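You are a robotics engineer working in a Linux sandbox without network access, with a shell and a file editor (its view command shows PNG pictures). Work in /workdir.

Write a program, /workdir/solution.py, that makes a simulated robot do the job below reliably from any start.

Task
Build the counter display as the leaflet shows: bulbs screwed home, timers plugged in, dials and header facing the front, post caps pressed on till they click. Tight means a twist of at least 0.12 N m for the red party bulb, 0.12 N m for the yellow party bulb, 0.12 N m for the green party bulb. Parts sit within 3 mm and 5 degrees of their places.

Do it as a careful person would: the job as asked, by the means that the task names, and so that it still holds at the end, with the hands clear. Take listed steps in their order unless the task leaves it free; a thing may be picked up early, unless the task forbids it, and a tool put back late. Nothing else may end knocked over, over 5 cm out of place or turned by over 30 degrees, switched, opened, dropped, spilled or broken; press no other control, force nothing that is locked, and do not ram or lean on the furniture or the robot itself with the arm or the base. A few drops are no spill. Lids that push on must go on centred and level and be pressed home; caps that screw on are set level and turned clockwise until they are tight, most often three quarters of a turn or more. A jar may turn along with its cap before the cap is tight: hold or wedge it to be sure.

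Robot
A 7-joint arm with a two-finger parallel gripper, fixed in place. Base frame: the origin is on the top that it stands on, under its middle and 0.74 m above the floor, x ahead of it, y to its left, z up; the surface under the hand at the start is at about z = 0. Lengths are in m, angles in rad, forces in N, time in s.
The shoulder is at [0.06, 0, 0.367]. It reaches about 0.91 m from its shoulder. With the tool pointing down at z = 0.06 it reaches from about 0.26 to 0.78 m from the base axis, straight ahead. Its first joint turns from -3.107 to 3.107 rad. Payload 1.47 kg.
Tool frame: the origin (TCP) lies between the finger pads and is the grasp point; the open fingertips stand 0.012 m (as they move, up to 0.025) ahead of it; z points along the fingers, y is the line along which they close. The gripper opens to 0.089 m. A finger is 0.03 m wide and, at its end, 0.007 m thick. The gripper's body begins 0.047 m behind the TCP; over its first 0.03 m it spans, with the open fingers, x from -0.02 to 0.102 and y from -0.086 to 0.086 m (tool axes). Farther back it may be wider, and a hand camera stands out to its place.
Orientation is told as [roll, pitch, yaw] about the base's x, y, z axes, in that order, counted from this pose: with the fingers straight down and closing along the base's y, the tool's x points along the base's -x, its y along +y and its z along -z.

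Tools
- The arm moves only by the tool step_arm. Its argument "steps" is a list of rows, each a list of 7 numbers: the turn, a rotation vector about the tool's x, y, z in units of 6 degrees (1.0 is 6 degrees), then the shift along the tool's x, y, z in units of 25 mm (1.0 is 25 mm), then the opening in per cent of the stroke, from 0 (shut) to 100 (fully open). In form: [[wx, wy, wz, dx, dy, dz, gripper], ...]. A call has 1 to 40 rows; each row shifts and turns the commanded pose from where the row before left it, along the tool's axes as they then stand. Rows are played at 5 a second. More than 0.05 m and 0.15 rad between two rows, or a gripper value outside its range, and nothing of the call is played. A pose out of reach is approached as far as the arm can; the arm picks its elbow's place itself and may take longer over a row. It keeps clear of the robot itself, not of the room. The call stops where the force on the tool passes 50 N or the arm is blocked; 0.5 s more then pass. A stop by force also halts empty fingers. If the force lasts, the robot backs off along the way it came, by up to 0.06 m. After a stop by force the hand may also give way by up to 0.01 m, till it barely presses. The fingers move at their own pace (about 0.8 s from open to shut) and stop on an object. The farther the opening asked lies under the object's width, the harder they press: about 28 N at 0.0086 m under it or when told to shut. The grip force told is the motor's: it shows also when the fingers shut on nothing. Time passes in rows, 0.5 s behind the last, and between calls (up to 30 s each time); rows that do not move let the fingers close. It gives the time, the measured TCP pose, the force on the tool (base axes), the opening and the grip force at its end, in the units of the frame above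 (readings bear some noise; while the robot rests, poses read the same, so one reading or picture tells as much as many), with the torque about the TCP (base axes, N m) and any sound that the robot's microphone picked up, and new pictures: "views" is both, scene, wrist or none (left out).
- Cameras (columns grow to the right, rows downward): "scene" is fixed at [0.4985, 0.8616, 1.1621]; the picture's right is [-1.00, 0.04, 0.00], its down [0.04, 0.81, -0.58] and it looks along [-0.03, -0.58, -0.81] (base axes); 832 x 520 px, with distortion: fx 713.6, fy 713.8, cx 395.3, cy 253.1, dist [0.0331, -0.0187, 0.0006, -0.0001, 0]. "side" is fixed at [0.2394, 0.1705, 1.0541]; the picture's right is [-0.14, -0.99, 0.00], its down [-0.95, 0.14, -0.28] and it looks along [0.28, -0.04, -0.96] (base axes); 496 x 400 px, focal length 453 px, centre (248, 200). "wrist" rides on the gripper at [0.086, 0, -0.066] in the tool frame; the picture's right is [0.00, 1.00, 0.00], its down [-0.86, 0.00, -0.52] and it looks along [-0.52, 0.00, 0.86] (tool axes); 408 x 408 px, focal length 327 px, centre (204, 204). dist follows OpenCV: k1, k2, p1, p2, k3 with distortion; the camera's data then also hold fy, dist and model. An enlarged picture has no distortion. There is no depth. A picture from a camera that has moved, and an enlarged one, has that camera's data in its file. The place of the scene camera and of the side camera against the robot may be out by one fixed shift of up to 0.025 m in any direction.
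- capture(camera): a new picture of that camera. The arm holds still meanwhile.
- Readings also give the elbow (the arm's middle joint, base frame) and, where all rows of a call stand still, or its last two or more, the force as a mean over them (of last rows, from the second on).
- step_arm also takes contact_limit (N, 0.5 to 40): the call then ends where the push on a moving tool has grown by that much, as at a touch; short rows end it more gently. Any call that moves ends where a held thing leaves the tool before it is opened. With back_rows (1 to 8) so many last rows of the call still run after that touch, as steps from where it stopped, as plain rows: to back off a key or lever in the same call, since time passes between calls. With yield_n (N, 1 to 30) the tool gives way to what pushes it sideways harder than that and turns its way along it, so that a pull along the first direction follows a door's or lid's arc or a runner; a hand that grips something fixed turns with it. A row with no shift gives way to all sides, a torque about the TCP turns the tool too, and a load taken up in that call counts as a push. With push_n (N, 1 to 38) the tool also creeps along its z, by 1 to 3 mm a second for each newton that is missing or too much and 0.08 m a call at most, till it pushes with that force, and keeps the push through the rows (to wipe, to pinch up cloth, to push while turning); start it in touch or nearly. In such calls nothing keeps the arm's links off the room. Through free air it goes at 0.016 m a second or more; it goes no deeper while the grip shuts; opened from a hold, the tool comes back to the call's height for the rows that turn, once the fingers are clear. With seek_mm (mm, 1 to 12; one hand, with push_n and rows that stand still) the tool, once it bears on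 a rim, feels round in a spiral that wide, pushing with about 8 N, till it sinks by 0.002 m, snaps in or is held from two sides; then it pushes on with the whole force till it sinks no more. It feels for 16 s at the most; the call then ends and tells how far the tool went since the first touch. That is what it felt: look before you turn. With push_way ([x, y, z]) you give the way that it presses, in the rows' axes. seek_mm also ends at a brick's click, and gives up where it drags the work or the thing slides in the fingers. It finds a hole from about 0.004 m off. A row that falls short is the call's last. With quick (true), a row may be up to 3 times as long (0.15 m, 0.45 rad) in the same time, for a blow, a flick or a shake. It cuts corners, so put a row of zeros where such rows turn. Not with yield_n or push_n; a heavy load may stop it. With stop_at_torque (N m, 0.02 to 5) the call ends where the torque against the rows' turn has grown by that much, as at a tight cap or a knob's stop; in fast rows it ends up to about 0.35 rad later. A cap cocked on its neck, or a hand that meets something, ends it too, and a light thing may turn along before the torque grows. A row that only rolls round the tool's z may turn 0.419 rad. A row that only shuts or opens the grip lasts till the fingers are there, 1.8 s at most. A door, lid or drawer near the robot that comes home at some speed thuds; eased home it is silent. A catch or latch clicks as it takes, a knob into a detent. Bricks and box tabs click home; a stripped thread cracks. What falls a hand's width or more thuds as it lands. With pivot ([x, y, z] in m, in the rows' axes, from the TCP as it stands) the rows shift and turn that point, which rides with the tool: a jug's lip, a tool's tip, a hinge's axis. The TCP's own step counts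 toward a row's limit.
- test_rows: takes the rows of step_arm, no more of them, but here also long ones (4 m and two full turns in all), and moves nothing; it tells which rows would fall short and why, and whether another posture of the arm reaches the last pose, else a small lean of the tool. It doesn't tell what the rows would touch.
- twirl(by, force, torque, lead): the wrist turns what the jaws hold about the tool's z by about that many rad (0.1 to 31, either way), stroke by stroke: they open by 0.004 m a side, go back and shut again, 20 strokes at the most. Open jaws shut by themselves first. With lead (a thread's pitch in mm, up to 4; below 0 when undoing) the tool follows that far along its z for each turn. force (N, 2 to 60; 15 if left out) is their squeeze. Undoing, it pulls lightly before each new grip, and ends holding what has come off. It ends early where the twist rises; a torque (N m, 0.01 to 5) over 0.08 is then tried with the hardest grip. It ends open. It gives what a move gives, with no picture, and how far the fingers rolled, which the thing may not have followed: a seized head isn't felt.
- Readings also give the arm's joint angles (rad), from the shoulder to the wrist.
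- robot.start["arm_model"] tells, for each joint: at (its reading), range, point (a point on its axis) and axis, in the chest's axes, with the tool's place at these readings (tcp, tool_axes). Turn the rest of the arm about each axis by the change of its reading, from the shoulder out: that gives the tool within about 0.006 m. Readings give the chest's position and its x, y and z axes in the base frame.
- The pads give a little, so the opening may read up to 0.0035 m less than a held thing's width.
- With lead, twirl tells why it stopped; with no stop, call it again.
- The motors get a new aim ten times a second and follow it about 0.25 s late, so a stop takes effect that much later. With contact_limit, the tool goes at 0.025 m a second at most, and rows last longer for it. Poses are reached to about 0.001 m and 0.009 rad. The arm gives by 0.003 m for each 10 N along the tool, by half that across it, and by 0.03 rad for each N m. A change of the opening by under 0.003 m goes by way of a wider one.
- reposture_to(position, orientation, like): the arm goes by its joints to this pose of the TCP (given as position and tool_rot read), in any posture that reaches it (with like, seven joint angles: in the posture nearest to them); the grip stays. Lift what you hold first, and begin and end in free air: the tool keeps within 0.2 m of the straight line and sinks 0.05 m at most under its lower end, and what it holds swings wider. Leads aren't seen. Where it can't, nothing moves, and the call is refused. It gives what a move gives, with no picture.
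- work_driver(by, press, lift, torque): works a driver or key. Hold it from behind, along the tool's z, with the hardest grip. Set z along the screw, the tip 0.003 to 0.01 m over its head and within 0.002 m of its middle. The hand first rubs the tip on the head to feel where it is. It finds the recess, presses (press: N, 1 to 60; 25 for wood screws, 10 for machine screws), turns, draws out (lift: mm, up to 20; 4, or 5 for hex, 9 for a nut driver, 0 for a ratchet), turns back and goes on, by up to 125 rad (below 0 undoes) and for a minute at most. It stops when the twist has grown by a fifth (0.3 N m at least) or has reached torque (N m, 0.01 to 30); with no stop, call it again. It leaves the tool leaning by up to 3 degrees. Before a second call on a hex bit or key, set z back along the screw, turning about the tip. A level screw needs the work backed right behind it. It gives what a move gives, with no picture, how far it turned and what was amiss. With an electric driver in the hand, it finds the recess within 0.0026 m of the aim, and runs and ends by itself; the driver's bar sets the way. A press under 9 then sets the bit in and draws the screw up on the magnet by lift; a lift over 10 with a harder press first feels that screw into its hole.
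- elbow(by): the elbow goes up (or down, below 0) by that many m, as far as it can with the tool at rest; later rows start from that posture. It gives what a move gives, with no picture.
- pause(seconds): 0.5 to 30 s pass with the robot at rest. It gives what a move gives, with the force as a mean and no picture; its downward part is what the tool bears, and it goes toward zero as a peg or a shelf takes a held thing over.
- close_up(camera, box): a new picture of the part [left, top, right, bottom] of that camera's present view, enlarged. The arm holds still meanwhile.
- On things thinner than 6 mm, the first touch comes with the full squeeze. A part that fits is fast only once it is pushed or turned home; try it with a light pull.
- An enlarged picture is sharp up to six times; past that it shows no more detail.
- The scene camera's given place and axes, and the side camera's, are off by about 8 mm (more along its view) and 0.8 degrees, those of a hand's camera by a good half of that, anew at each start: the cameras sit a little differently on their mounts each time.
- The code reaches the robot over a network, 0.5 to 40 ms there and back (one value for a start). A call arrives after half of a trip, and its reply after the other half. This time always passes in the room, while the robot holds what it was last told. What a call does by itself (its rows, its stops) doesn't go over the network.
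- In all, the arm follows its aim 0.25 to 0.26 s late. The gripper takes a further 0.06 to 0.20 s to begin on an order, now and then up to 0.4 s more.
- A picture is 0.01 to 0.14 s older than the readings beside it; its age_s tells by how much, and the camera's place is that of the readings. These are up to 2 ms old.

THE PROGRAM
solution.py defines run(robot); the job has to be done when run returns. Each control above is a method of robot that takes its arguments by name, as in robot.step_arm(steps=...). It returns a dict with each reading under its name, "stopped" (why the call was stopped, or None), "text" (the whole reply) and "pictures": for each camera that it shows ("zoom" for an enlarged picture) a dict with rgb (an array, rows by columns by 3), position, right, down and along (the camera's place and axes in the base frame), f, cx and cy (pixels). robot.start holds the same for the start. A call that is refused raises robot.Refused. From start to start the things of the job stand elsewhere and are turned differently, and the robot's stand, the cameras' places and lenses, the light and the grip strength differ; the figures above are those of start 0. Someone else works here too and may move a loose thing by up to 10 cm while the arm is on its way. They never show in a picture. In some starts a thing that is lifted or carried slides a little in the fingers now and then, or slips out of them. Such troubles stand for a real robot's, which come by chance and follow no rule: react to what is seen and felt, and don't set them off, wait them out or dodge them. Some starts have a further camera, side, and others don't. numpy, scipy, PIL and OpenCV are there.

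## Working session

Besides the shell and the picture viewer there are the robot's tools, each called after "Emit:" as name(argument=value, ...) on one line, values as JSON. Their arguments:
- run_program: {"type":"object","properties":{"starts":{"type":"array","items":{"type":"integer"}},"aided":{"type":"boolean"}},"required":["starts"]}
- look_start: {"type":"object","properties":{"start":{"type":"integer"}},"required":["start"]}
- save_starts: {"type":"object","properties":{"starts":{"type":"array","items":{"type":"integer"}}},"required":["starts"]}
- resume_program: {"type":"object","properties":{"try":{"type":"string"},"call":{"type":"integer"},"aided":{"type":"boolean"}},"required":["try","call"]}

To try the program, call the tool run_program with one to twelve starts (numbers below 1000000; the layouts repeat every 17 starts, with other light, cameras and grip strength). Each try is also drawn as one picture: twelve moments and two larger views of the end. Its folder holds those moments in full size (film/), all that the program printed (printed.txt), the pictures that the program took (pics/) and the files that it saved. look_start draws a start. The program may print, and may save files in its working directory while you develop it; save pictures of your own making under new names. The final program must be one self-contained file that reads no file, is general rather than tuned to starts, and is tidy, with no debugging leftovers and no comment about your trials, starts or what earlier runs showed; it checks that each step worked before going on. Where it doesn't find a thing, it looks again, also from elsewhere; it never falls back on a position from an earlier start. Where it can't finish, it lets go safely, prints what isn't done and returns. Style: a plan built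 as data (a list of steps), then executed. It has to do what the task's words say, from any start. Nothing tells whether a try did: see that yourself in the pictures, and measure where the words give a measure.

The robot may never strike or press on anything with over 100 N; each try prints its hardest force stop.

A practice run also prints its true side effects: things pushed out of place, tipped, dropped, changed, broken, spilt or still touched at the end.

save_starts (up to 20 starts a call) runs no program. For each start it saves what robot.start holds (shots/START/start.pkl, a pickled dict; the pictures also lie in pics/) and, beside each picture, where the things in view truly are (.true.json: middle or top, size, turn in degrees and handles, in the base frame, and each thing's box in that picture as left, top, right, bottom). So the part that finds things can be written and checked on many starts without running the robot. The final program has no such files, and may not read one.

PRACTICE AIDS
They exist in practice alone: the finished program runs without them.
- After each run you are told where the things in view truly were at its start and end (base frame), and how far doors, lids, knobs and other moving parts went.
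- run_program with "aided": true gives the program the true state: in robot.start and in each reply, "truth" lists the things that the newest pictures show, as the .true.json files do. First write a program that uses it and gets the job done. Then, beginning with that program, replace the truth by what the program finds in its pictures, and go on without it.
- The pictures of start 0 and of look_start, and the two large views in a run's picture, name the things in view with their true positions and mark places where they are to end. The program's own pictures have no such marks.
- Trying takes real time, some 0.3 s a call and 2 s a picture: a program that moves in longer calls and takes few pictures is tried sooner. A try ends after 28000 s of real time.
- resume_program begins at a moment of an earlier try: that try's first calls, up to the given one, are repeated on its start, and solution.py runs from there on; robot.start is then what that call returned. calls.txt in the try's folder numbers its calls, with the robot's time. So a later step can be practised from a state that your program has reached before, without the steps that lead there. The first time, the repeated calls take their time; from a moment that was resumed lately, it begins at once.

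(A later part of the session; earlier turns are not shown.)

```bash
cd /workdir && cat dev/src/40_kit.py dev/src/50_parts.py
```

```text
# ---------------------------------------------------------------- the plinth and the kit board, in the kit frame

BOARD_TOP, PLINTH_TOP = 0.009, 0.035
LAMPS = [np.array((x, 0.005, 0.0635)) for x in (-0.072, 0, 0.072)]
OUTLETS = [np.array((x, -0.022, 0.057)) for x in (-0.148, 0.148)]
SLOTS = [np.array((x, -0.066, 0.0442)) for x in (-0.072, 0, 0.072)]
SLEEVES = [np.array((x, 0.066, 0.070)) for x in (-0.12, 0.12)]
TICKET_RACKS = [(-0.245, y, BOARD_TOP) for y in (0.115, 0.185, 0.045)]


def standing(top, half_x, half_y, foot=0.0):
    return block((top[0], top[1], (top[2] + foot) / 2), (half_x, half_y, (top[2] - foot) / 2))


FITTINGS = ([standing(top, 0.013, 0.013) for top in LAMPS] + [standing(top, 0.03, 0.03) for top in OUTLETS]
            + [standing(top, 0.0286, 0.0051) for top in SLOTS] + [standing(top, 0.0123, 0.0123) for top in SLEEVES])
PLINTH = FITTINGS + [standing((0, 0, PLINTH_TOP), 0.18, 0.085, BOARD_TOP)]
TERRACES = [standing(top, 0.03, 0.03) for top in OUTLETS] + PLINTH[-1:]
BOARD = ([standing((0, 0.07, BOARD_TOP), 0.43, 0.165)]
         + [standing((0.245, y, 0.031), 0.013, 0.013) for y in (-0.02, 0.07, 0.16)]
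         + [standing((0.36, y + dy, 0.031), 0.024, 0.004) for y in (0.015, 0.145) for dy in (-0.03, 0.03)]
         + [standing((-0.325, y, 0.031), 0.013, 0.013) for y in (0.03, 0.13)]
         + [standing((x, y, 0.017), 0.015, 0.005) for x, y, _ in TICKET_RACKS]
         + [standing((-0.395, y, 0.029), 0.006, 0.015) for y in (0.02, 0.16)])
# Too low to be in the way: the roses round the lamp holders, and the board's label.
ROSES = [standing((*top[:2], 0.040), 0.021, 0.021) for top in LAMPS]
LABEL = [standing((0.366, -0.082, BOARD_TOP), 0.055, 0.008)]
# The leaflet, the wall, and room for whatever lies on the bench beyond the board's ends.
BACKDROP = [(pose((0, 0.335, 0.125), -32 * DEG * X), np.array((0.215, 0.012, 0.17)), 0.0),
            block((0, 0.66, 0.5), (2, 0.2, 0.6)), standing((0.67, 0.07, 0.06), 0.2, 0.2),
            standing((-0.68, 0.07, 0.08), 0.2, 0.2)]

PLINTH_RIMS = np.vstack(
    [frame(top, 0.03, 0.03, BRIGHT, 8) for top in OUTLETS]
    + [frame(top, 0.0286, 0.0051, BRIGHT, 5, 0.25) for top in SLOTS]
    + [frame(top, 0.0123, 0.0123, BRIGHT, 5, 0.25) for top in SLEEVES]
    + [ring(top, 0.015, BRIGHT, 24) for top in LAMPS]
    + [ring((*top[:2], 0.040), 0.022, BRIGHT, 20) for top in LAMPS]
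    + [frame((0, 0, PLINTH_TOP - 0.0005), 0.18, 0.085, -BRIGHT, 10, 0.05)])
PLINTH_HOLES = np.vstack([ring(top, 0.00745, -BRIGHT, 16) for top in LAMPS]
                         + [ring(top + x * X, 0.0029, -BRIGHT, 10) for top in OUTLETS for x in (-0.0095, 0.0095)])


def plinth_outline(eye):
    shape = np.vstack([skyline(PLINTH_RIMS, eye), PLINTH_HOLES])
    return shape[~screened(eye, shape[:, :3] + 0.001 * Z, FITTINGS)]


WHITE_SPOTS = np.array([top + (x, y, 0) for top in OUTLETS for x in (-0.02, 0.02) for y in (-0.02, 0, 0.02)]
                       + [top + (x, 0, -0.008) for top in LAMPS for x in (-0.01, 0.01)]
                       + [top - 0.012 * Z for top in SLEEVES for _ in range(2)])
BLUE_SPOTS = np.array([(x, y, PLINTH_TOP) for x, y in itertools.chain(
    itertools.product((-0.09, -0.045, 0, 0.045, 0.09), (-0.042, 0.05, 0.074)),
    itertools.product((-0.166, 0.166), (-0.072, 0.04, 0.072)))])
BOARD_SPOTS = np.array([(x, y, 0.02) for x, y in itertools.chain(
    itertools.product((-0.15, -0.075, 0, 0.075, 0.15), (-0.11, 0.11)),
    itertools.product((-0.205, 0.205), (-0.06, 0, 0.06)))])


def plinth_guesses(view, count=4):
    """The likeliest poses of the kit, judged by the plinth's blue top and white fittings."""
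    rgb = cv2.GaussianBlur(view.rgb, (0, 0), max(1.0, 0.003 * view.focal[0] / view.pose[2, 3]))
    blue = ramp((rgb[..., 2] - rgb[..., :2].max(-1)) / (rgb[..., 2] + 10), 0.06, 0.2)
    light = np.log(rgb.min(-1) + 5)
    white = ramp(light, *np.percentile(light, (35, 97)))
    span = np.arange(-0.9, 0.9, 0.008)
    places = np.stack(np.meshgrid(span, span, [0.0]), -1).reshape(-1, 3)
    around = np.array([(x, y, PLINTH_TOP) for x in (-0.05, 0, 0.05) for y in (-0.05, 0, 0.05)])
    blueness = view.look_up(blue, places[:, None] + around).mean(1)
    places = places[np.argsort(-blueness)[:min(1500, max(1, (blueness > 0.25).sum()))]]
    angles, scores = np.arange(0, 360, 4) * DEG, []
    for angle in angles:
        def mean(image, spots):
            return view.look_up(image, places[:, None] + apply(spin(Z, angle), spots)).mean(1)
        scores.append(mean(blue - 0.5 * white, BLUE_SPOTS) + mean(white - blue, WHITE_SPOTS) - mean(blue, BOARD_SPOTS))
    scores, guesses = np.array(scores), []
    for _ in range(count):
        i, j = np.unravel_index(scores.argmax(), scores.shape)
        guesses.append(pose(places[j], angles[i] * Z))
        scores[np.ix_(np.abs(wrap(angles - angles[i])) < 0.3, norm(places - places[j], axis=1) < 0.04)] = -9
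    return guesses


def find_plinth(view):
    """The kit's pose as one view shows it, or None."""
    fits = [fit_pose([view], plinth_outline, guess, (0.02, 0.02, 0.01), (0.01, 0.01, 0.1),
                     (0.007, 0.005, 0.003, 0.002, 0.001), slide=0.012) for guess in plinth_guesses(view)]
    found, result = max(fits, key=lambda pair: pair[1].count)
    if result.support < 0.35 or result.count < 80:
        return None
    level = view.on_level(view.project(apply(found, 0.05 * Z)), 0.05)
    return pose((*level[:2], 0), azimuth(found[:, 0]) * Z)


def calibrate(views, kit, mount, kit_spread, mount_spread, slide):
    """Refines the kit's pose and a camera's mount together, from pictures of the plinth."""
    terms = [(view, plinth_outline, lambda values, given=view.given:
              inv(given @ mount @ nudge(values[6:])) @ kit @ nudge(values)) for view in views]
    result = fit(terms, np.r_[kit_spread, mount_spread], (0.004, 0.003, 0.002, 0.001, 0.0006, 0.0006), slide)
    return kit @ nudge(result.values), mount @ nudge(result.values[6:]), result


def white_balance(view, kit):
    """Gains that turn the outlets' tops a neutral white."""
    spots = apply(kit, WHITE_SPOTS[:12])
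    white = np.median(view.colours(view.project(spots[view.sees(spots)])), axis=0)
    return white.mean() / white


# ---------------------------------------------------------------- the parts; each has its origin in the middle of its foot

@dataclass(frozen=True)
class Colour:
    """A hue with its tolerance, in degrees, and a mix of channels that sets it off from grey and from wood."""
    hue: float
    leeway: float
    mix: tuple

    def paint(self, rgb):
        hue, saturation, value = np.moveaxis(cv2.cvtColor(rgb, cv2.COLOR_RGB2HSV), -1, 0)
        miss = np.abs((hue - self.hue + 180) % 360 - 180)
        return ramp(miss, self.leeway, self.leeway / 2) * ramp(saturation, 0.3, 0.5) * ramp(value, 12, 25)


RED, ORANGE = Colour(357, 14, (1, -1.4, 0.4)), Colour(18, 11, (1, -1.4, 0.4))
YELLOW, GREEN = Colour(48, 12, (-0.3, 1, -0.7)), Colour(138, 40, (-1.3, 1.5, -0.2))
BLUE = Colour(205, 16, (-1, 0, 1))


def fringe(sight):
    """How much smaller a patch of colour shows from afar."""
    return 0.0036 * max(norm(sight) - 0.15, 0)


@dataclass
class Grip:
    """The tool's pose in the part's frame, the width between the pads, and the opening to come with.

    tip: the angle by which the closing fingers tip the part over its x axis.
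    rolls: how far the part may roll from one pad towards the other.
    corners: the lower corners, left or right, with which the part may go into its seat first; 0 is level.
    """
    tool: np.ndarray
    width: float
    opening: float
    cost: float
    tip: float = 0.0
    rolls: tuple = (0,)
    corners: tuple = (0,)

    def on(self, T):
        return T @ spin(X, self.tip) @ self.tool


def turns(count):
    return [spin(Z, 2 * np.pi * i / count) for i in range(count)]


def nearest(T, choices, other):
    """A pose, with that one of some turns which leaves it least turned against another pose."""
    return min((T @ turn for turn in choices), key=lambda turned: apart(turned, other)[1])


def both_ways(*degrees):
    return np.unique(np.outer((-DEG, DEG), degrees))


def pinches(at, sides, width, opening, leans, depths, cost=0.0, axes=np.eye(4), **details):
    """Grips with the camera to one of the `sides` and the fingertips one of the `depths` past a point."""
    return [Grip(pose(at) @ axes @ hand_pose((0, 0, 0), side, lean) @ pose((depth - tip_reach(width)) * Z),
                 width, opening, cost + 0.5 * rank, **details)
            for side in sides for lean in leans for rank, depth in enumerate(depths)]


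def nips(at, sides, width, slopes, cost, face):
    """Grips on the edges of a thin part, from either face, that a lower corner of the fingertips barely passes.

    `face` has its z square to the part; the slopes are those of the hand over that face, in degrees.
    """
    grips = []
    for flip, side, slope, (rank, depth) in itertools.product((0, np.pi), sides, slopes, enumerate((0.006, 0.0012))):
        lean = (90 - slope) * DEG
        corner = (0.015 * np.sign(-lean), 0, tip_reach(width))
        tool = pose(at) @ face @ spin(Y, flip) @ hand_pose(-depth * Z, side, lean) @ pose(np.negative(corner))
        grips.append(Grip(tool, width, width + 0.008, cost + rank))
    return grips


class Kind:
    """What the parts of one kind share.

    anchor: the middle of its bulk.
    blocks, balls: the part as an obstacle and as a load.
    alike: the turns that leave it the same; twins: those that leave it looking the same.
    lookalike: the turns that leave only its silhouette the same.
    doubts: the turns that are tried at each look, since one picture tells them apart.
    tumbles: the turns, in degrees, that bring it into its ways of lying, grouped by how far these are from upright.
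    steady: the groups of tumbles in which it may be laid down; racks: where it may be stood up on the board.
    blur: how coarsely its place is searched for.
    play: how far it may rise, tilt about its own x and y, and turn, where it stands.
    wobble: how far it may tilt and turn in its seat if it is not home.
    sway: how far it may swing between the pads.
    makeshifts: other turns in which it goes into its seat, with their costs.
    outlook: how far above its seat the hand stops to look.
    probe, touch: how far it goes into its seat at first, and with at most what force; bite: from where on it is in.
    depth, push: how far the hand takes it in, and with what force; sunk: how far it is in when it is home.
    top, press: where and how hard the fingertips press it home.
    """
    alike = twins = lookalike = doubts = turns(1)
    steady, racks, makeshifts = (), [], []
    blur = 0.008
    wobble, sway = (0.04, 0.04, 0.03), 24 * DEG
    outlook, probe, bite = 0.025, 0.007, 0.004
    touch, push, press = 4, 5, 12
    clicks = False

    def __init__(self, colour=None):
        self.colour = colour
        self.rests = [(stage, self.resting(turn)) for stage, group in enumerate(self.tumbles) for turn in group]

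    @property
    def sunk(self):
        return self.depth

    @property
    def fall(self):
        """How far it goes into its seat by its own weight."""
        return 0.002 if self.clicks else self.depth

    def resting(self, turn):
        """Its pose, turned like this, on a level surface and with its anchor over the origin."""
        T = pose(turn=np.multiply(turn, DEG)) @ pose(-self.anchor)
        return raised(T, top_of(moved(DOWN @ T, self.blocks)))

    def bedded(self, T, level, leeway=1):
        """The way of resting on the level that T comes near to, or else T."""
        anchor = apply(T, self.anchor)
        rests = [rest @ turn for _, rest in self.rests for turn in self.alike]
        rest = min(rests, key=lambda rest: tilt_of(T @ inv(rest)))
        height, twist = level + apply(rest, self.anchor)[2], T @ inv(rest)
        if tilt_of(twist) < 0.14 * leeway and abs(anchor[2] - height) < 0.006 * leeway:
            return pose((*anchor[:2], level), azimuth(twist[:, 0]) * Z) @ rest
        return T

    def nearest(self, T, other):
        """Of the poses in which the part is the same as at T, the one that is least turned against the other pose."""
        return nearest(T, self.alike, other)

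    def faces_right(self, view, T):
        return True

    def righted(self, T):
        """The pose to which the closing fingers bring it."""
        return T

    def entering(self, corner, inset, height):
        """Its pose as it comes to its seat, in the frame of the seat's mouth."""
        return pose(height * Z)


class Card(Kind):
    """A flat part that goes into its seat with one lower corner first.  The hand camera sees it edge on.

    HALF: half its length; SLOPE: how it is tilted at first; HOOK: how far its corner then reaches into the groove.
    SLACK: how far past its place it goes before the groove's end is felt.
    """
    CORNERS = (-1, 1)
    tumbles = [[(0, 0, 0)], [(90, 0, 0), (-90, 0, 0)]]

    def righted(self, T):
        """In its holder it may lean by 3 degrees either way, and it jams there if it is tipped any farther."""
        return pose(T[:3, 3], azimuth(T[:, 0]) * Z) if tilt_of(T) < 0.1 else T

    def entering(self, corner, inset, height, slope=1.0):
        tip = corner * self.HALF * X
        return pose(tip + (-corner * inset, 0, height), corner * slope * self.SLOPE * Y) @ pose(-tip)


class Bulb(Kind):
    anchor, RADIUS, SEAM, SLIGHT = 0.0563 * Z, 0.0222, 0.0426, both_ways(0, 4, 8, 12)
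    blocks = [block(anchor, (0, 0, 0), RADIUS), block((0, 0, 0.02), (0, 0, 0.013), 0.007)]
    balls = np.array([(*anchor, RADIUS), (0, 0, 0.007, 0.007), (0, 0, 0.024, 0.01)])
    alike = turns(12)
    tumbles = [[(0, 0, 0)], [(73, 0, 0)]]
    play, wobble = (1e-4, 0.04, 0.04, 1e-6), (0.003, 0.003, 1e-6)
    depth, sunk = 0.0115, 0.0202
    steady = (1,)
    grips = (pinches(anchor, [0], 0.045, 0.060, np.arange(-45, 16, 15) * DEG, (0.020, 0.014, 0.009), rolls=SLIGHT)
             + pinches(anchor, np.arange(12) * 30 * DEG, 0.045, 0.056, both_ways(0, 20), (0.012,), 3,
                       spin(X, -73 * DEG), rolls=SLIGHT))

    def outline(self, eye):
        globe = ball_outline(self.anchor, self.RADIUS - fringe(eye - self.anchor), eye, self.colour.mix, 48)
        seam = near_side(ring(self.SEAM * Z, 0.018, self.colour.mix, 30), eye)
        ends = near_side(np.vstack([ring(0.0224 * Z, 0.008, BRIGHT, 24), ring(0.0035 * Z, 0.0065, BRIGHT, 24, either=1)]), eye)
        seam[:, 6:9] = ends[:, 6:9] = -Z
        stem = np.vstack([cone_outline((0.004, 0.0069), (0.0195, 0.0069), eye, BRIGHT, 8, either=1),
                          cone_outline((0.023, 0.0083), (0.029, 0.0102), eye, BRIGHT, 4, either=1),
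                          cone_outline((0.029, 0.0102), (self.SEAM, 0.018), eye, BRIGHT, 4, either=1), ends])
        aside = norm(np.cross(unit(stem[:, :3] - eye), self.anchor - eye), axis=1)
        return np.vstack([globe[globe[:, 2] > self.SEAM], seam[(seam[:, :3] - self.anchor) @ unit(eye - self.anchor) > 0.006],
                          stem[(aside > self.RADIUS + 0.001) | (eye[2] < self.anchor[2])]])


class Timer(Kind):
    anchor, top, DIAL, FACE = 0.035 * Z, 0.0555 * Z, np.array((0, -0.018, 0.0555)), 0.0512
    HALF = np.array((0.0259, 0.0439, 0.0163))
    blocks = [block(anchor, HALF - 0.005, 0.005), block(DIAL - 0.004 * Z, (0.018, 0.018, 0), 0.004),
              block(0.011 * Z, (0.0095, 0, 0.0085), 0.0025)]
    balls = np.array(grid((-0.009, 0.009), (-0.027, -0.009, 0.009, 0.027), (0.037,), 0.018)
                     + grid((-0.0095, 0.0095), (0,), (0.003, 0.011), 0.003))
    tumbles = [[(0, 0, 0), (23, 0, 0), (-23, 0, 0)], [(90, 0, 0), (-90, 0, 0)], [(0, 49, 0), (0, -49, 0)],
               [(0, 90, 0), (0, -90, 0), (180, 0, 0)]]
    lookalike = turns(1) + [pose(0.035 * Z, np.pi * axis) @ pose(-0.035 * Z) for axis in (X, Y, Z)]
    doubts = turns(2)
    play = (0.003, 0.2, 0.2, 0.2)
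    blur = 0.018
    depth, touch, push, press = 0.019, 10, 20, 38
    clicks, steady = True, (0, 1, 3)
    grips = (sum((pinches((0, y, 0.035), both_ways(90), 0.052, 0.066, np.arange(-180, 180, 15) * DEG, (0.011, 0.005, 0),
                          20 * abs(y)) for y in (0, -0.012, 0.012, -0.024, 0.024)), [])
             + sum((pinches((0, y, 0.035), both_ways(90), 0.056, 0.072, both_ways(0, 15, 35), (0.016, 0.011),
                            12 * abs(roll), spin(Y, roll), rolls=both_ways(0, 12, 24))
                    for roll in both_ways(12, 24, 42, 60, 120, 138, 162)
                    for y in ((0,) if abs(roll) < 0.5 else (-0.026, 0.026))), [])
             + pinches((0, 0.024, 0.035), (0, np.pi), 0.0326, 0.050, both_ways(0, 15, 30, 45, 60, 75, 90), (0.004, -0.002),
                       axes=spin(X, -np.pi / 2))
             + pinches((0, -0.018, 0.0372), (0, np.pi), 0.0368, 0.054, both_ways(0, 20, 40, 60, 80), (0.004, -0.002), 2,
                       spin(X, np.pi / 2)))

    def outline(self, eye):
        rim = ring(self.DIAL, 0.022, -BRIGHT, 40)
        details = [skyline(rim, eye) if eye[2] > self.DIAL[2] else near_side(rim, eye)]
        if eye[2] > self.DIAL[2]:
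            details += [near_side(ring((*self.DIAL[:2], self.FACE), 0.022, -BRIGHT, 40), eye)]
            details += [ring((x, 0.023, self.FACE), 0.0025, -BRIGHT, 8) for x in (-0.0096, 0.0096)]
        details += [placed(pose(at), cone_outline((0.002, 0.0023), (0.018, 0.0023), eye - at, BRIGHT, 5, either=1))
                    for at in (-0.0095 * X, 0.0095 * X)]
        details = np.vstack(details)
        return np.vstack([box_outline(self.anchor, self.HALF, eye, BRIGHT, 0.007, 0.006, either=1),
                          details[~screened(eye, details[:, :3], [block(self.anchor, self.HALF - 0.001)])]])


class Ticket(Card):
    HALF, SLOPE, HOOK, SLACK = 0.025, 14 * DEG, 0.004, 0.0007
    anchor, top = 0.018 * Z, 0.036 * Z
    blocks = [block(anchor, (HALF, 0.0015, 0.018))]
    balls = np.array(grid(np.linspace(-0.022, 0.022, 7), (0,), (0.003, 0.018, 0.033), 0.003))
    twins, lookalike = turns(2), turns(1) + [pose(top, np.pi * Y)]
    steady, makeshifts = (1,), [(twins[1], 8)] + [(spin(X, lean), 3) for lean in both_ways(3)]
    racks = [pose(foot) @ turn for foot, turn in itertools.product(TICKET_RACKS, twins)]
    blur = 0.014
    play, wobble = (1e-4, 0.04, 1e-4, 0.04), (0.08, 0.08, 0.01)
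    outlook, bite, depth = 0.09, 0.003, 0.0092
    grips = (pinches(0.027 * Z, (0, np.pi), 0.003, 0.014, both_ways(0, 12, 24, 32), (0.010, 0.006, 0.003), corners=Card.CORNERS)
             + pinches(0.027 * Z, both_ways(90), 0.050, 0.060, both_ways(0, 9, 14, 17, 25), (0.010, 0.006, 0.003), 2)
             + nips(0.021 * Z, both_ways(90), 0.050, (25, 30, 37, 45, 60, 75, 90), 4, spin(X, np.pi / 2))
             + sum((nips((x, 0, 0.018), (0, np.pi), 0.036, (70, 90, 110), 5 + 60 * abs(x), spin(X, np.pi / 2))
                    for x in (0, -0.015, 0.015, -0.029, 0.029)), [])
             + sum((nips(z * Z, both_ways(90), 0.050, (90,), 7, spin(X, np.pi / 2)) for z in (-0.004, 0.008, 0.04)), []))

    def outline(self, eye):
        shape = box_outline(self.anchor, (0.0247, 0.0015, 0.0178), eye, self.colour.mix, 0.003)
        facing = unit(eye - self.anchor)[1]
        if abs(facing) < 0.25:
            return shape
        field = frame((0, 0, 0), 0.02005, 0.0078, np.negative(self.colour.mix), 8, 0.2)
        return np.vstack([shape[(shape[:, 1] * facing > 0) | (abs(facing) < 0.8)],
                          placed(pose((0, 0.0015 * np.sign(facing), 0.0174), np.pi / 2 * X), field)])

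    def faces_right(self, view, T):
        """Whether the lettering is above the price field.  Only a ticket that lies down can be the wrong way up."""
        bands = [apply(T, np.array(grid((-0.001, 0.001), (0,), (z - 0.001, z, z + 0.001), 0))[:, None, :3]
                       + np.linspace(-0.009, 0.009, 19)[:, None] * X) for z in (0.0305, 0.0045)]
        upper, lower = (np.abs(np.diff(view.colours(view.project(band))[..., 2])).mean() for band in bands)
        return tilt_of(T) < 0.3 or abs(unit(view.pose[:3, 3] - T[:3, 3]) @ T[:3, 1]) < 0.4 or upper > lower


class Post(Kind):
    LENGTH = 0.177
    anchor, top = LENGTH / 2 * Z, LENGTH * Z
    blocks = [block(anchor, (0.008, 0.008, LENGTH / 2))]
    balls = np.array(grid((0,), (0,), np.linspace(0.009, LENGTH - 0.009, 12), 0.01))
    lookalike = [*turns(4), *pose(top, np.pi * Y) @ turns(4)]
    tumbles = [[(0, 0, 0)], [(90, 0, 0), (-90, 0, 0), (0, 90, 0), (0, -90, 0)]]
    steady, makeshifts = (1,), [(turn, 8) for turn in lookalike[1:4]]
    blur = 0.025
    play, wobble = (1e-4, 0.006, 0.006, 0.03), (0.003, 0.003, 0.03)
    probe, bite, depth = 0.018, 0.01, 0.035
    grips = (pinches(top - 0.015 * Z, QUARTERS, 0.016, 0.036, both_ways(0, 12, 24), (0.022,))
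             + pinches(top - 0.03 * Z, QUARTERS, 0.016, 0.036, both_ways(35, 45, 60), (0, -0.003, -0.006, -0.009), 1)
             + sum((pinches((0.0885 + z) * Z, QUARTERS, 0.016, 0.028, both_ways(65, 90, 115), (0.005, 0.001), 1 + 30 * abs(z))
                    for z in np.linspace(-0.08, 0.08, 7)), []))

    def outline(self, eye):
        top = self.top
        shape = [box_outline(self.anchor, (0.008, 0.008, self.LENGTH / 2), eye, BRIGHT, 0.006, either=1),
                 line(top - 0.008 * (X + Y), top - 0.008 * (X - Y), -X, BRIGHT, 6, either=1),
                 line(top - 0.004 * Y, top + 0.004 * Y, X, BRIGHT, 6)]
        for side in (-Y, Y):
            shape += [line(top + 0.008 * (side - X), top + 0.008 * (side + X), side, BRIGHT, 6, either=1),
                      line(top + 0.005 * side, top + 0.005 * side + 0.008 * X, -side, BRIGHT, 4, 0.2)]
            if eye[0] > 0.02:
                lip = 0.008 * X + 0.002 * side
                shape.append(line(lip + 0.038 * Z, lip + 0.173 * Z, side, -BRIGHT, 14, 0.01))
        seam = frame(0.035 * Z, 0.008, 0.008, BRIGHT, 4, 0.2)
        seam = seam[seam[:, 6:9] @ unit(eye - 0.035 * Z) > 0.3]
        shape.append(edges(seam[:, :3], seam[:, 3:6], -Z, BRIGHT, 1))
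        return np.vstack(shape)


class Header(Card):
    HALF, HEIGHT, SLOPE, HOOK, SLACK = 0.119, 0.130, 5 * DEG, 0.007, 0.0035
    anchor, top = HEIGHT / 2 * Z, HEIGHT * Z
    blocks = [block(anchor, (HALF, 0.0015, HEIGHT / 2))]
    balls = np.array(grid(np.linspace(-0.114, 0.114, 13), (0,), np.linspace(0.005, 0.125, 6), 0.005))
    lookalike, doubts = turns(2), [spin(X, lean * DEG) @ turn for turn in turns(2) for lean in (0, -3, 3)]
    blur = 0.04
    play, wobble = (1e-4, 0.03, 1e-4, 0.02), (0.003, 0.08, 0.01)
    bite, depth, push = 0.09, 0.142, 8
    grips = sum((pinches((x, 0, 0.122), (0, np.pi), 0.003, 0.040, both_ways(0, 15, 30, 42), (0.0245,),
                         20 * abs(x) + cost, tip=tip, corners=Card.CORNERS)
                 for x in (0, -0.02, 0.02, -0.04, 0.04)
                 for degrees, cost in ((0, 0), (1.3, 0.4), (2.4, 1.1), (3, 4)) for tip in both_ways(degrees)), [])

    def outline(self, eye):
        printed = eye[1] < -0.02
        sides = box_outline(self.anchor, (self.HALF, 0.0015, self.HEIGHT / 2), eye,
                            self.colour.mix if printed else BRIGHT, 0.008, either=not printed)
        top = [line((-self.HALF, y, self.HEIGHT), (self.HALF, y, self.HEIGHT), np.sign(y) * Y, BRIGHT, 20, 0.02, 1)
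               for y in (-0.0015, 0.0015)]
        return np.vstack([sides[sides[:, 2] < self.HEIGHT - 0.001], *top])

    def faces_right(self, view, T):
        """Whether the face in view is blue just where the printed one should be."""
        side = apply(inv(T), view.pose[:3, 3])[1]
        spots = apply(T, self.balls[self.balls[:, 2] > 0.04, :3])
        spots = spots[view.sees(spots)]
        if abs(side) < 0.04 or len(spots) < 10:
            return True
        return (view.look_up(self.colour.paint(view.rgb), spots).mean() > 0.25) == (side < 0)


class Cap(Kind):
    anchor, top = 0.009 * Z, 0.018 * Z
    blocks = [block(anchor, (0.0115, 0.0115, 0.009))]
    balls = np.array(grid((-0.004, 0.004), (-0.004, 0.004), (0.009,), 0.009))
    alike = turns(4)
    lookalike = doubts = turns(1) + [pose(top, np.pi * Y)]
    tumbles = [[(0, 0, 0)], [(90, 0, 0)], [(180, 0, 0)]]
    play, wobble = (1e-4, 1e-4, 1e-4, 0.2), (0.008, 0.008, 0.03)
    sway = 1 * DEG
    depth, touch, push, press = 0.009, 6, 12, 20
    clicks, steady = True, (0, 1, 2)
    grips = sum((pinches(0.009 * Z, [0], 0.023, opening, np.arange(-165, 166, 15) * DEG, (0.005, 0.001, -0.003, -0.007),
                         cost, tip=tip * DEG)
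                 for opening, tip, cost in ((0.040, 0, 0), (0.031, 0, 1), (0.034, -7, 4), (0.034, 7, 4))), [])

    def outline(self, eye):
        if norm(eye - self.anchor) < 0.138:
            skirt = box_outline(0.0045 * Z, (0.0113, 0.0113, 0.0043), eye, self.colour.mix, 0.0025)
            head = box_outline(0.0135 * Z, (0.0109, 0.0109, 0.0045), eye, BRIGHT, 0.0025, 0.0012, either=1)
            shape = np.vstack([skirt[skirt[:, 2] < 0.0085], head[(head[:, 2] > 0.011) | (eye[2] > 0.02)]])
        else:
            half = np.subtract((0.0113, 0.0113, 0.0092), fringe(eye - self.anchor))
            shape = box_outline(self.anchor, half, eye, self.colour.mix, 0.0025, 0.0012)
        if unit(eye - self.anchor)[2] > -0.6:
            return shape
        inside = np.vstack([frame(z * Z, 0.0083, 0.0083, BRIGHT, 6) for z in (0.003, 0.009)])
        inside[:, 12] = 1
        for z, opening in ((0, 0.0100), (0.003, 0.0084)):
            passing = inside[:, :2] + (eye[:2] - inside[:, :2]) * (inside[:, 2:3] - z) / (inside[:, 2:3] - eye[2])
            inside = inside[np.abs(passing).max(1) < opening]
        return np.vstack([shape, inside])


@dataclass(eq=False)
class Part:
    """A part, where it was last believed to be in the base frame, and whether it is known to be there."""
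    kind: Kind
    pose: np.ndarray
    seen: bool = True
    fitted: bool = False

    @property
    def place(self):
        return apply(self.pose, self.kind.anchor)
```

```bash
cd /workdir && cat dev/src/60_cell.py dev/src/90_main.py dev/plan_test3.py dev/aid.py dev/exp_drop.py
```

```text
# ---------------------------------------------------------------- finding postures and ways between them

@dataclass
class Exit:
    """Straight moves that lead from a pose into the open, and the posture there."""
    path: list
    q: np.ndarray
    length: float


class Cell:
    """The arm among the things around it."""

    def __init__(self, arm):
        self.arm, self.chain = arm, arm.chain
        self.kit = self.board = None
        self.parts = []
        self.held = self.hold = None

    def carry(self, part, hold):
        """Notes which part is in the hand, if any, and its pose in the tool frame."""
        self.held, self.hold = part, hold
        self.arm.load = NO_LOAD if part is None else np.c_[apply(hold, part.kind.balls[:, :3]), part.kind.balls[:, 3]]

    def part_blocks(self, without=None, doubtful=False):
        return [piece for part in self.parts if (part.seen or doubtful) and part is not without
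                for piece in moved(part.pose, part.kind.blocks)]

    def blocks(self, without=None):
        """All that the arm must keep clear of, but for one part; that is the held one unless another is named."""
        found = STAND + [TABLE]
        if self.kit is not None:
            found += moved(self.kit, PLINTH) + moved(self.board, BOARD + BACKDROP)
        return found + self.part_blocks(without or self.held, doubtful=True)

    def level(self, point):
        """The height of the surface under a point."""
        for B, half, _ in moved(self.kit, TERRACES) + moved(self.board, BOARD[:1]):
            if (np.abs(apply(inv(B), point)) < half)[:2].all():
                return B[2, 3] + half[2]
        return 0.0

    def is_near_board(self, point):
        x, y, _ = apply(inv(self.board), point)
        return abs(x) < 0.5 and -0.35 < y < 0.28

    def free_spots(self, part, count=3):
        """Poses, with all headings, at those few places on the board that have the most room round them."""
        spots = apply(self.board, np.array(grid(np.arange(-0.36, 0.37, 0.02), np.arange(-0.04, 0.19, 0.02), [0.02], 0))[:, :3])
        gaps = np.min([distances(spots, *piece) for piece in self.blocks(part) if piece[0][2, 3] > BOARD_TOP], axis=0)
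        found = []
        for _ in range(count):
            found.append(spots[gaps.argmax()] * (1, 1, 0) + BOARD_TOP * Z)
            gaps[norm(spots - found[-1], axis=1) < 0.1] = -1
        return np.array([pose(spot) @ turn for spot in found for turn in turns(12)])

    def free_racks(self, part):
        """Poses in which the part can be stood up on the board."""
        return np.array([T for T in (self.board @ rack for rack in part.kind.racks)
                         if all(other is part or norm(other.place - T[:3, 3]) > 0.045 for other in self.parts)])

    def move_kit(self, kit):
        """Notes the plinth's new pose; what is fitted to it goes along."""
        for part in self.parts:
            if part.fitted:
                part.pose = kit @ inv(self.kit) @ part.pose
        self.kit = kit

    def rate(self, paths, balls, blocks, margin=0.0):
        """What each short path of tool poses (n, m, 4, 4) costs; infinite if it is out of reach or not free."""
        costs, gaps = np.full(len(paths), np.inf), np.ones(len(paths))
        free = np.flatnonzero(tilt_of(paths[:, 0] @ DOWN) < 65 * DEG)
        for i in range(paths.shape[1]):
            gaps[free] = np.minimum(gaps[free], room(paths[free, i], balls, blocks))
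            free = free[gaps[free] > margin]
        if len(free):
            q, reached, cost = None, True, 0
            for i in range(paths.shape[1]):
                q, there = self.chain.solve(paths[free, i], q)
                reached &= there & (clearance(*self.chain.body(q, NO_LOAD), blocks) > 0.01)
                cost = np.maximum(cost, self.chain.awkwardness(q))
            cost += 0.03 * np.abs(q - self.arm.q).sum(1) + 2 * ramp(gaps[free], margin + 0.008, margin) ** 2
            costs[free] = np.where(reached, cost, np.inf)
        return costs

    def open_to(self, opening):
        """Sets the opening of the empty hand, first drawing it back if the fingers would meet something."""
        arm = self.arm
        if abs(opening - arm.opening) > 0.001:
            balls = np.vstack([finger_balls(gap) for gap in np.linspace(arm.gap, opening, 5)])
            for _ in range(3):
                if room(arm.tool[None], balls, self.blocks())[0] < 0.005:
                    arm.glide(arm.tool @ pose(-0.025 * Z))
            arm.set_opening(opening)

    def exits(self, T, q, balls, blocks):
        """Ways up from a pose, and from there in or out, that end in a posture fit to sweep the joints from."""
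        outward = unit((T[:3, 3] - self.chain.shoulder) * (1, 1, 0))
        least = min(room(T[None], balls, blocks)[0] - 0.002, 0.008)
        found = []
        for first in (Z, -T[:3, 2]):
            for up, out in itertools.product((0, 0.05, 0.1, 0.17, 0.25), (0, 0.06, -0.06, 0.14, -0.14, -0.28)):
                above = pose(up * first) @ T
                path = [above] * bool(up) + [pose(out * outward) @ above] * bool(out)
                gaps = room(along([T] + path), balls, blocks)
                if gaps.min() > least and gaps[-1] > 0.03:
                    found.append(Exit(path, q, up + abs(out)))
        if not found:
            return []
        corners = np.array([(way.path or [T])[0] for way in found])
        stops, turned = self.chain.solve(corners, np.tile(q, (len(found), 1)))
        stops, reached = self.chain.solve(np.array([(way.path or [T])[-1] for way in found]), stops)
        easy = turned & reached & (stops[:, 3] < self.chain.high[3] - 0.06)
        return [Exit(way.path, stop, way.length) for way, stop, ok in zip(found, stops, easy) if ok]

    def is_free(self, a, b, balls, blocks):
        """Whether a sweep of the joints keeps its distance, which at its ends may be less."""
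        centres, radii = self.chain.body(sweep(a, b), balls)
        gaps = clearance(centres, radii, blocks)
        ends = [gaps[end] + 0.15 * norm(centres - centres[end], axis=2).max(1) for end in (0, -1)]
        return min(gaps[0], gaps[-1]) > 0.004 and (gaps >= np.minimum(np.minimum(*ends) - 0.002, 0.025)).all()

    def legs(self, a, b):
        """Splits a sweep of the joints until the tool keeps near the straight line in each piece."""
        places = self.chain.forward(sweep(a, b))[0][:, :3, 3]
        stray = norm(places - np.linspace(places[0], places[-1], len(places)), axis=1).max()
        if stray < 0.16 and places[:, 2].min() > min(places[0, 2], places[-1, 2]) - 0.03:
            return [b]
        return self.legs(a, (a + b) / 2) + self.legs((a + b) / 2, b)

    def swing(self, q):
        """Sweeps the joints to a posture.  A part is carried the same way, but slowly and in straight moves."""
        arm = self.arm
        if self.held or not all(arm.reposture(leg) for leg in self.legs(arm.q, q)):
            poses = self.chain.forward(sweep(arm.q, q))[0]
            arm.glide(*poses[:0:-3][::-1])
            if not is_near(arm.tool, poses[-1], 0.01, 0.05) and not arm.reposture(q):
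                raise Trouble('the arm does not get there')

    def travel(self, goal):
        """Brings the tool to a pose: straight into the open, a sweep of the joints, and straight in again."""
        arm, balls, blocks = self.arm, self.arm.balls(), self.blocks()
        if is_near(arm.tool, goal, 0.12, 0.3):
            gaps = room(np.array([between(arm.tool, goal, share) for share in np.linspace(0, 1, 12)]), balls, blocks)
            if gaps.min() > min(gaps[0], gaps[-1], 0.012) - 0.002:
                return arm.glide(goal)
        q, reached = self.chain.solve(goal[None])
        entries = self.exits(goal, q[0], balls, blocks) if reached[0] else []
        for attempt in range(3 * bool(entries)):
            pairs = sorted(itertools.product(self.exits(arm.tool, arm.q, balls, blocks), entries),
                           key=lambda pair: sum(way.length + 0.1 * bool(way.path) for way in pair))
            out, entry = next(((out, entry) for out, entry in pairs[:40] + pairs[40::len(pairs) // 100 + 1]
                               if self.is_free(out.q, entry.q, balls, blocks)), (None, None))
            if out is None:
                if attempt:
                    break
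                arm.move(raised(arm.tool @ pose(-0.04 * Z), 0.02), pace=0.005, contact_limit=8)
                continue
            if out.path:
                arm.glide(*out.path)
                if not self.is_free(arm.q, entry.q, balls, blocks):
                    continue
            self.swing(entry.q)
            if entry.path:
                arm.glide(*entry.path[-2::-1], goal)
            return
        raise Trouble('there is no free way')


def room(poses, balls, blocks):
    return clearance(carried(poses, balls), balls[:, 3], blocks)


def along(corners):
    """Poses at short intervals on straight moves that keep the tool's orientation."""
    places = [np.linspace(a[:3, 3], b[:3, 3], int(apart(a, b)[0] / 0.012) + 2) for a, b in zip(corners, corners[1:])]
    places = np.vstack([corners[0][:3, 3]] + places)
    poses = np.tile(corners[0], (len(places), 1, 1))
    poses[:, :3, 3] = places
    return poses


def sweep(a, b):
    return np.linspace(a, b, int(np.abs(b - a).max() / 0.04) + 6)


# ---------------------------------------------------------------- the job

BULBS = {'red': Bulb(RED), 'yellow': Bulb(YELLOW), 'green': Bulb(GREEN)}
TICKETS = {'red': Ticket(RED), 'yellow': Ticket(YELLOW), 'green': Ticket(GREEN)}
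TIMER, POST, HEADER, CAP = Timer(), Post(), Header(BLUE), Cap(ORANGE)
SIDES = ('left', 'right')
POST_TOP = PLINTH_TOP + Post.LENGTH

# The places that the kit board has for its parts; they only tell where to look first.
HOMES = ([(BULBS[colour], pose((0.245, y, BOARD_TOP))) for colour, y in zip(BULBS, (0.16, -0.02, 0.07))]
         + [(TIMER, pose((0.36, y, BOARD_TOP + 0.003))) for y in (0.015, 0.145)]
         + [(TICKETS[colour], pose(foot)) for colour, foot in zip(TICKETS, TICKET_RACKS)]
         + [(POST, pose((-0.325, y, BOARD_TOP))) for y in (0.03, 0.13)]
         + [(HEADER, pose((-0.395, 0.09, BOARD_TOP), np.pi / 2 * Z))]
         + [(CAP, pose((x, -0.045, BOARD_TOP))) for x in (-0.31, -0.24)])


def make_plan():
    """The leaflet's steps in their order."""
    return ([Step(f'screw in the {colour} bulb', BULBS[colour], pose(top), 'lower_in', 'screw_home')
             for colour, top in zip(BULBS, LAMPS)]
            + [Step(f'plug in the {side} timer', TIMER, pose(top), 'lower_in', 'press_home')
               for side, top in zip(SIDES, OUTLETS)]
            + [Step(f'slot in the {colour} ticket', TICKETS[colour], pose(top), 'slide_in', 'press_home')
               for colour, top in zip(TICKETS, SLOTS)]
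            + [Step(f'stand up the {side} post', POST, pose(top) @ turn, 'lower_in', 'press_home')
               for side, top, turn in zip(SIDES, SLEEVES, turns(2))]
            + [Step('slide in the header', HEADER, pose((0, SLEEVES[0][1], POST_TOP)), 'slide_in', 'press_home')]
            + [Step(f'press on the {side} cap', CAP, pose((*top[:2], POST_TOP)), 'lower_in', 'press_home')
               for side, top in zip(SIDES, SLEEVES)])


def build(builder, plan):
    """Goes through the plan.  Among parts of one sort, one that gives trouble gets another turn after the others."""
    builder.eyes.survey(HOMES)
    for _, steps in itertools.groupby(plan, lambda step: type(step.kind)):
        troubled = [step for step in list(steps) if not builder.perform(step)]
        if not all(builder.perform(step) for step in troubled):
            return
    for step in builder.look_over(plan):
        builder.perform(step, 1 if step.state == 'started' else 10)


def run(robot):
    plan, builder = make_plan(), Builder(robot)
    for stage in (lambda: build(builder, plan), builder.stand_back):
        try:
            stage()
        except (Trouble, robot.Refused) as trouble:
            print(f'Stopped: {trouble}')
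    left = [step.title for step in plan if step.state != 'done']
    print('Not done: ' + '; '.join(left) if left else 'The display is built.')
from plan_test import *
rng=np.random.default_rng(int(sys.argv[1]))
for n in map(int,sys.argv[2:]):
    b=make(n);plan=make_plan();print('layout',n)
    def travel(T): b.arm.tool=T
    def move(T,**k): b.arm.tool=T;return True
    b.cell.travel=travel;b.arm.move=move;b.cell.open_to=lambda o:0
    for step in plan:
        parts=[p for p in b.cell.parts if p.kind is step.kind and not p.fitted]
        if step.kind in TICKETS.values() or step.kind is POST:
            p=parts[0];home=p.place*(1,1,0)
            for k in range(2):
                stage,rest=step.kind.rests[1+k]
                for _ in range(200):
                    p.pose=pose(home+(*(rng.uniform((-.04,-.06),(.08,.06)) if step.kind is not POST else rng.uniform(-.09,.09,2)),BOARD_TOP),rng.uniform(0,7)*Z)@rest
                    if b.cell.level(p.place)==BOARD_TOP and room(p.pose[None],p.kind.balls,[k for k in b.cell.blocks(p) if k[0][2,3]>.005])[0]>.003: break
                out=[]
                for _ in range(3):
                    step.part=p;t=time.time();at=(1000*apply(inv(b.cell.kit),p.place)[:2]).round();r=through(b,step)[0];out+=[at,*r]
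                    if 'FAIL' not in r: break
                    out.append('%.0fs'%(time.time()-t))
                print('  ',step.title[12:],*out,sep=' ; ')
        p=parts[0];p.pose=step.goal(b.cell.kit);p.fitted=True
import pickle,time,traceback
np.set_printoptions(suppress=True,precision=1,linewidth=170)
LAY=[(.4428,.0809,-135),(.4074,.0452,-135),(.256,.12,-90),(.256,.32,-90),(.256,-.18,-90),(.256,.02,-90)]
NAMES={**{k:c+' party bulb' for c,k in BULBS.items()},**{k:c+' price ticket' for c,k in TICKETS.items()},TIMER:'dial timer',POST:'grooved post',HEADER:'header board',CAP:'post cap'}
MID={Bulb:.0392,Timer:.028,Ticket:.018,Post:.0885,Header:.065,Cap:.009}
MAXCALLS,MAXREAL=900,3600
class Runaway(Exception): pass
def ticket_no(tag):
    import os
    for i in range(99):
        try: os.mkdir('/tmp/var_%s_%d'%(tag,i));return i
        except FileExistsError: pass
class Spy:
    """Logs what truly happens."""
    def __init__(self,robot):
        self._r=robot;self.start=robot.start;self.Refused=robot.Refused;self.n=0;self.things=[dict(t) for t in robot.start.get('truth',[])];self.rel=None;self.time=0;self.builder=None;self.t0=time.time();self.pics=0
    def __getattr__(self,name):
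        f=getattr(self._r,name)
        def call(**kw):
            if self.n>MAXCALLS or time.time()-self.t0>MAXREAL: raise Runaway()
            self.n+=1;self.pics+=name in('capture','close_up')
            try: r=f(**kw)
            except self.Refused as e: print('  ~refused',self.n,name,str(e)[:200]);raise
            self.watch(name,r);return r
        return call
    def kit(self,p): 
        K=self.builder.cell.board;return (1000*apply(inv(K),p)).round() if K is not None else p
    def watch(self,name,r):
        self.time=r.get('time',self.time)
        if r.get('heard'): print('  ~heard',self.n,name,r['heard'])
        if r.get('stopped') and 'as much as was asked' not in r['stopped'] and 'torque asked' not in r['stopped']: print('  ~stopped',self.n,name,r['stopped'][:150])
        if 'truth' not in r: return
        cell=self.builder.cell;arm=cell.arm
        tool=pose(r['position'], Rotation.from_euler('xyz', r['tool_rot']).as_rotvec()) @ DOWN if 'position' in r else arm.tool
        held=cell.held;used=set()
        if held is None: self.rel=None
        for t in r['truth']:
            same=[(norm(np.subtract(o['centre'],t['centre'])),i) for i,o in enumerate(self.things) if o['name']==t['name'] and i not in used]
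            rel=apply(inv(tool),t['centre'])
            inhand=held is not None and NAMES[held.kind]==t['name'] and norm(rel-apply(cell.hold,MID[type(held.kind)]*Z))<0.035
            if inhand and self.rel is not None: i=self.rel[0]
            else:
                same=[x for x in same if self.rel is None or x[1]!=self.rel[0]] or same
                if not same or (min(same)[0]>0.03 and len([o for o in self.things if o['name']==t['name']])<sum(NAMES[k]==t['name'] for k,_ in HOMES)): self.things.append(dict(t));used.add(len(self.things)-1);continue
                i=min(same)[1]
            used.add(i);o=self.things[i];d=norm(np.subtract(o['centre'],t['centre']))
            if inhand:
                if self.rel is None: self.rel=(i,rel)
                if norm(rel-self.rel[1])>0.0025: print('  ~slide',self.n,name,t['name'],(1000*(rel-self.rel[1])).round(1),'tilt',t['tilt']);self.rel=(i,rel)
            elif (d>0.0045 or abs(t['tilt']-o['tilt'])>3) and name!='twirl': print('  ~moved',self.n,name,'t=%.0f'%self.time,t['name'],self.kit(o['centre']),'->',self.kit(t['centre']),'yaw',o['yaw'],t['yaw'],'tilt',t['tilt'],'tcp',self.kit(tool[:3,3]))
            self.things[i]=dict(t)
    def off(self,part,goal):
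        c=apply(goal,MID[type(part.kind)]*Z);t=min([t for t in self.things if t['name']==NAMES[part.kind]],key=lambda t:norm(c-t['centre']));return 1000*self.builder.cell.kit[:3,:3].T@(t['centre']-c)
    def err(self,part):
        c=apply(part.pose,MID[type(part.kind)]*Z);ts=[t for t in self.things if t['name']==NAMES[part.kind]]
        if not ts: return ''
        t=min(ts,key=lambda t:norm(c-t['centre']));yaw=np.arctan2(part.pose[1,0],part.pose[0,0])
        per=2*np.pi/len(part.kind.alike);dy=(yaw-t['yaw']*DEG+per/2)%per-per/2
        return 'err %s yaw %s tilt %.1f/%d'%(1000*self.builder.cell.kit[:3,:3].T@(c-t['centre']),'-' if isinstance(part.kind,Bulb) else round(dy/DEG),tilt_of(part.pose)/DEG,t['tilt'])
def wrap_method(cls,name,after):
    f=getattr(cls,name)
    def g(self,*a,**k):
        r=f(self,*a,**k);after(self,r,*a);return r
    setattr(cls,name,g)
SPY=None;LAST={};DUMP=[]
_fit=fit
def fit(*a,**k):
    LAST['fit']=r=_fit(*a,**k);return r
_View=View.__init__
def _vi(self,picture,*a):
    _View(self,picture,*a);self.n=SPY.n if SPY else 0;self.picture=picture
View.__init__=_vi
def dump(tag,eyes,views,part):
    cell=eyes.cell;ix=lambda p:None if p is None else cell.parts.index(p)
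    pickle.dump(dict(tag=tag,views=[(v.picture,v.fingers) for v in views],mount=eyes.mount,balance=eyes.balance,kit=cell.kit,board=cell.board,poses=[p.pose for p in cell.parts],fitted=[p.fitted for p in cell.parts],seen=[p.seen for p in cell.parts],part=ix(part),held=ix(cell.held),hold=cell.hold,tool=cell.arm.tool,gap=cell.arm.gap,camera=cell.arm.camera,truth=[dict(t) for t in SPY.things]),open('d%04d_%s%s.pkl'%(views[0].n,tag,'' if part is None else ix(part)),'wb'))
_track=Eyes.track
def track(self,part,view):
    dump('spot',self,[view],part);r=_track(self,part,view);q=settle([view],part.kind,part.pose,0)[1]
    print(' spot',view.n,NAMES[part.kind],r,SPY.err(part),'sup %.2f n %d'%(q.support,q.count));return r
Eyes.track=track
_spot=Eyes.spot
def spot(self,part,view,tried):
    t=time.process_time();r=_spot(self,part,view,tried);print(' find',view.n,NAMES[part.kind],r,SPY.err(part),'cpu %.1f'%(time.process_time()-t));return r
Eyes.spot=spot
_study=Eyes.study
def study(self,part,centre):
    n=SPY.n;t=time.process_time();r=_study(self,part,centre);vs=[v for v in DUMP if v.n>n];vs and dump('study',self,vs,part);q=settle(vs,part.kind,part.pose,0)[1]
    print(' study',n,'-',SPY.n,NAMES[part.kind],r,'at',SPY.kit(centre),'views',len(vs),SPY.err(part),'sup %.2f n %d'%(q.support,q.count),'cpu %.0f'%(time.process_time()-t));return r
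Eyes.study=study
_view=Eyes.view
def view_(self,box=None):
    v=_view(self,box);DUMP.append(v);del DUMP[:-4];return v
Eyes.view=view_
_ch=Eyes.check_hold
def ch(self,r,*a):
    h=self.cell.hold;_ch(self,r,*a);cell=self.cell;h2=cell.hold;cell.hold=h;dump('hold',self,[v for v in DUMP if v.n>=r.n],cell.held);cell.hold=h2
    cell.held.pose=self.arm.tool@cell.hold
    print(' hold',r.n,'foot shift',1000*(cell.hold-h)[:3,3],'turn',turn_of(cell.hold@inv(h))/DEG,SPY.err(cell.held),'sup %.2f n %d'%(LAST['fit'].support,LAST['fit'].count));return r
Eyes.check_hold=ch
_cp=Eyes.check_plinth
def cp(self,view):
    k=self.cell.kit;r=_cp(self,view);d=1000*(inv(k)@self.cell.kit)[:2,3]
    if norm(d)>0.5 or LAST['fit'].support<0.5: print('  plinth',d,'sup %.2f n %d'%(LAST['fit'].support,LAST['fit'].count))
    return r
Eyes.check_plinth=cp
wrap_method(Builder,'choose',lambda s,r,step:print(' choose',SPY.n,'lean %d seat %d roll %d w %d'%(round(tilt_of(r[1].on(r[0].pose)@DOWN)/DEG),round(tilt_of(r[1].tool@DOWN)/DEG),round(r[1].tip/DEG),1000*r[1].width),'' if r[2] is None else 'stopover %s tilt %d'%(SPY.kit(r[2][:3,3]),tilt_of(r[2])/DEG)))
_drag=Builder.drag_out
def drag(self,part):
    p=part.place;n=SPY.n;_drag(self,part);print(' drag',n,'-',SPY.n,SPY.kit(p),'->',SPY.kit(part.place),SPY.err(part))
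Builder.drag_out=drag
wrap_method(Builder,'push_in',lambda s,r,step,mouth:print(' sunk',SPY.n,'%.1f of %.1f'%(1000*s.sunk(mouth),1000*step.kind.depth)))
_play=Arm.play
def play(self,rows,**k):
    r=_play(self,rows,**k)
    if 'stop_at_torque' in k: print(' stroke' if r else ' tight',SPY.n,'twist %.2f'%self.twist,'F',self.force,'gap %.1f'%(1000*self.gap),'q7 %.2f'%self.q[6],'tcp',1000*apply(inv(SPY.builder.cell.kit),self.tool[:3,3]),[t['centre'][2] for t in SPY.things if 'bulb' in t['name'] and norm(t['centre']-self.tool[:3,3])<.04])
    return r
Arm.play=play
_mis=misplacement
_insp=Eyes.inspect
def insp(self,part,goal):
    n=SPY.n;r=_insp(self,part,goal);vs=[v for v in DUMP if v.n>n];dump('confirm',self,vs,part);print(' confirm',SPY.n,r,'views',len(vs),'%.2f'%LAST.pop('mis',9),SPY.err(part),'true off',SPY.off(part,goal),'sup %.2f n %d'%(LAST['fit'].support,LAST['fit'].count));return r
Eyes.inspect=insp
def misplacement(*a):
    LAST['mis']=r=_mis(*a);return r
_put=Builder.put
def put(self,*a,**k):
    r=_put(self,*a,**k)
    if not r: print('  touch',SPY.n,'foot',1000*apply(inv(self.cell.kit),(self.arm.tool@self.cell.hold)[:3,3]),'goal',1000*apply(inv(self.cell.kit),a[-1][:3,3]),'F',self.arm.force)
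    return r
Builder.put=put
wrap_method(Eyes,'align',lambda s,r,views:len(views)==6 and print(' align',len(views),'sup %.2f n %d'%(r.support,r.count),'kit',1000*s.cell.kit[:2,3],'%.2f'%(np.arctan2(s.cell.kit[1,0],s.cell.kit[0,0])/DEG),'mount',1000*s.mount[:3,3],1000*turn_of(s.mount)))
def setup(robot):
    global SPY
    SPY=Spy(robot);SPY.builder=b=Builder(SPY);return b
_perform=Builder.perform
def perform(self,step,tries=10):
    if ONLY and not any(w in step.title for w in ONLY): return True
    print('==',step.title,'call',SPY.n,'t=%.0f'%SPY.time)
    r=_perform(self,step,tries)
    if not r and self.cell.held: self.set_down(self.taken_from)
    return True
Builder.perform=perform
def verdict(plan,builder):
    P=[t for t in SPY.things if t['name']=='display plinth']
    if not P: return ''
    K=pose((*P[0]['centre'][:2],0),P[0]['yaw']*DEG*Z);out=[];worst=(0,'')
    for s in plan:
        G=s.goal(K);c=apply(G,MID[type(s.kind)]*Z);ts=[t for t in SPY.things if t['name']==NAMES[s.kind]]
        if not ts: out.append(s.title+' unseen');continue
        t=min(ts,key=lambda t:norm(c-t['centre']));d=1000*K[:3,:3].T@(t['centre']-c);per=2*np.pi/len(s.kind.alike)
        dy=0 if isinstance(s.kind,Bulb) else ((t['yaw']*DEG-azimuth(G[:,0])+per/2)%per-per/2)/DEG
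        worst=max(worst,(round(float(norm(d)),1),s.title.split('the ')[1]))
        if norm(d)>2.4 or abs(dy)>3 or t['tilt']>3 or d[2]>1.2: out.append('%s %s yaw %d tilt %d'%(s.title,d,dy,t['tilt']))
    return 'plinth moved %s worst %s %s'%(1000*(inv(builder.cell.board)@builder.cell.kit)[:2,3],worst,out)
def run(robot):
    builder=setup(robot);plan=make_plan();bad=[]
    try:
        builder.eyes.survey(HOMES)
        for step in plan: builder.perform(step)
        if all(s.state=='done' for s in plan):
            print('== look over call',SPY.n)
            for step in builder.look_over(plan): builder.perform(step,1 if step.state=='started' else 10)
        builder.stand_back()
    except Exception as e: traceback.print_exc(file=__import__('sys').stdout,limit=-3);bad.append(repr(e))
    print(' '*2900+verdict(plan,builder),'NOT DONE',[s.title for s in plan if s.state!='done' and (not ONLY or any(w in s.title for w in ONLY))],bad,'calls',SPY.n,'real',round(time.time()-SPY.t0),'cpu',round(time.process_time()),'pics',SPY.pics)
ONLY=()
VARIANTS=[('ticket',),('post','cap'),('timer','green bulb')]
RNG=np.random.default_rng();PENDING=[]
_swing=Cell.swing
def swing(self,q):
    arm=self.arm
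    if self.held and PENDING:
        PENDING.pop();poses=self.chain.forward(sweep(arm.q,q))[0];n=int(len(poses)*RNG.uniform(.1,.8))+1
        arm.glide(*poses[:n+1][:0:-3][::-1]);print(' DROP',SPY.n,'at',SPY.kit((arm.tool@self.hold)[:3,3]))
        arm.opening=min(STROKE,arm.gap+.02);arm.play(arm.still(3));arm.opening=0;arm.play(arm.still());arm.play(arm.still(2));raise Lost('by hand')
    _swing(self,q)
Cell.swing=swing
_perf=Builder.perform
def perform(self,step):
    PENDING[:]=[1];return _perf(self,step)
Builder.perform=perform
_run=run
def run(robot):
    global ONLY
    ONLY=VARIANTS[ticket_no(TAG)%len(VARIANTS)];print(ONLY);_run(robot)
TAG='d1'
```

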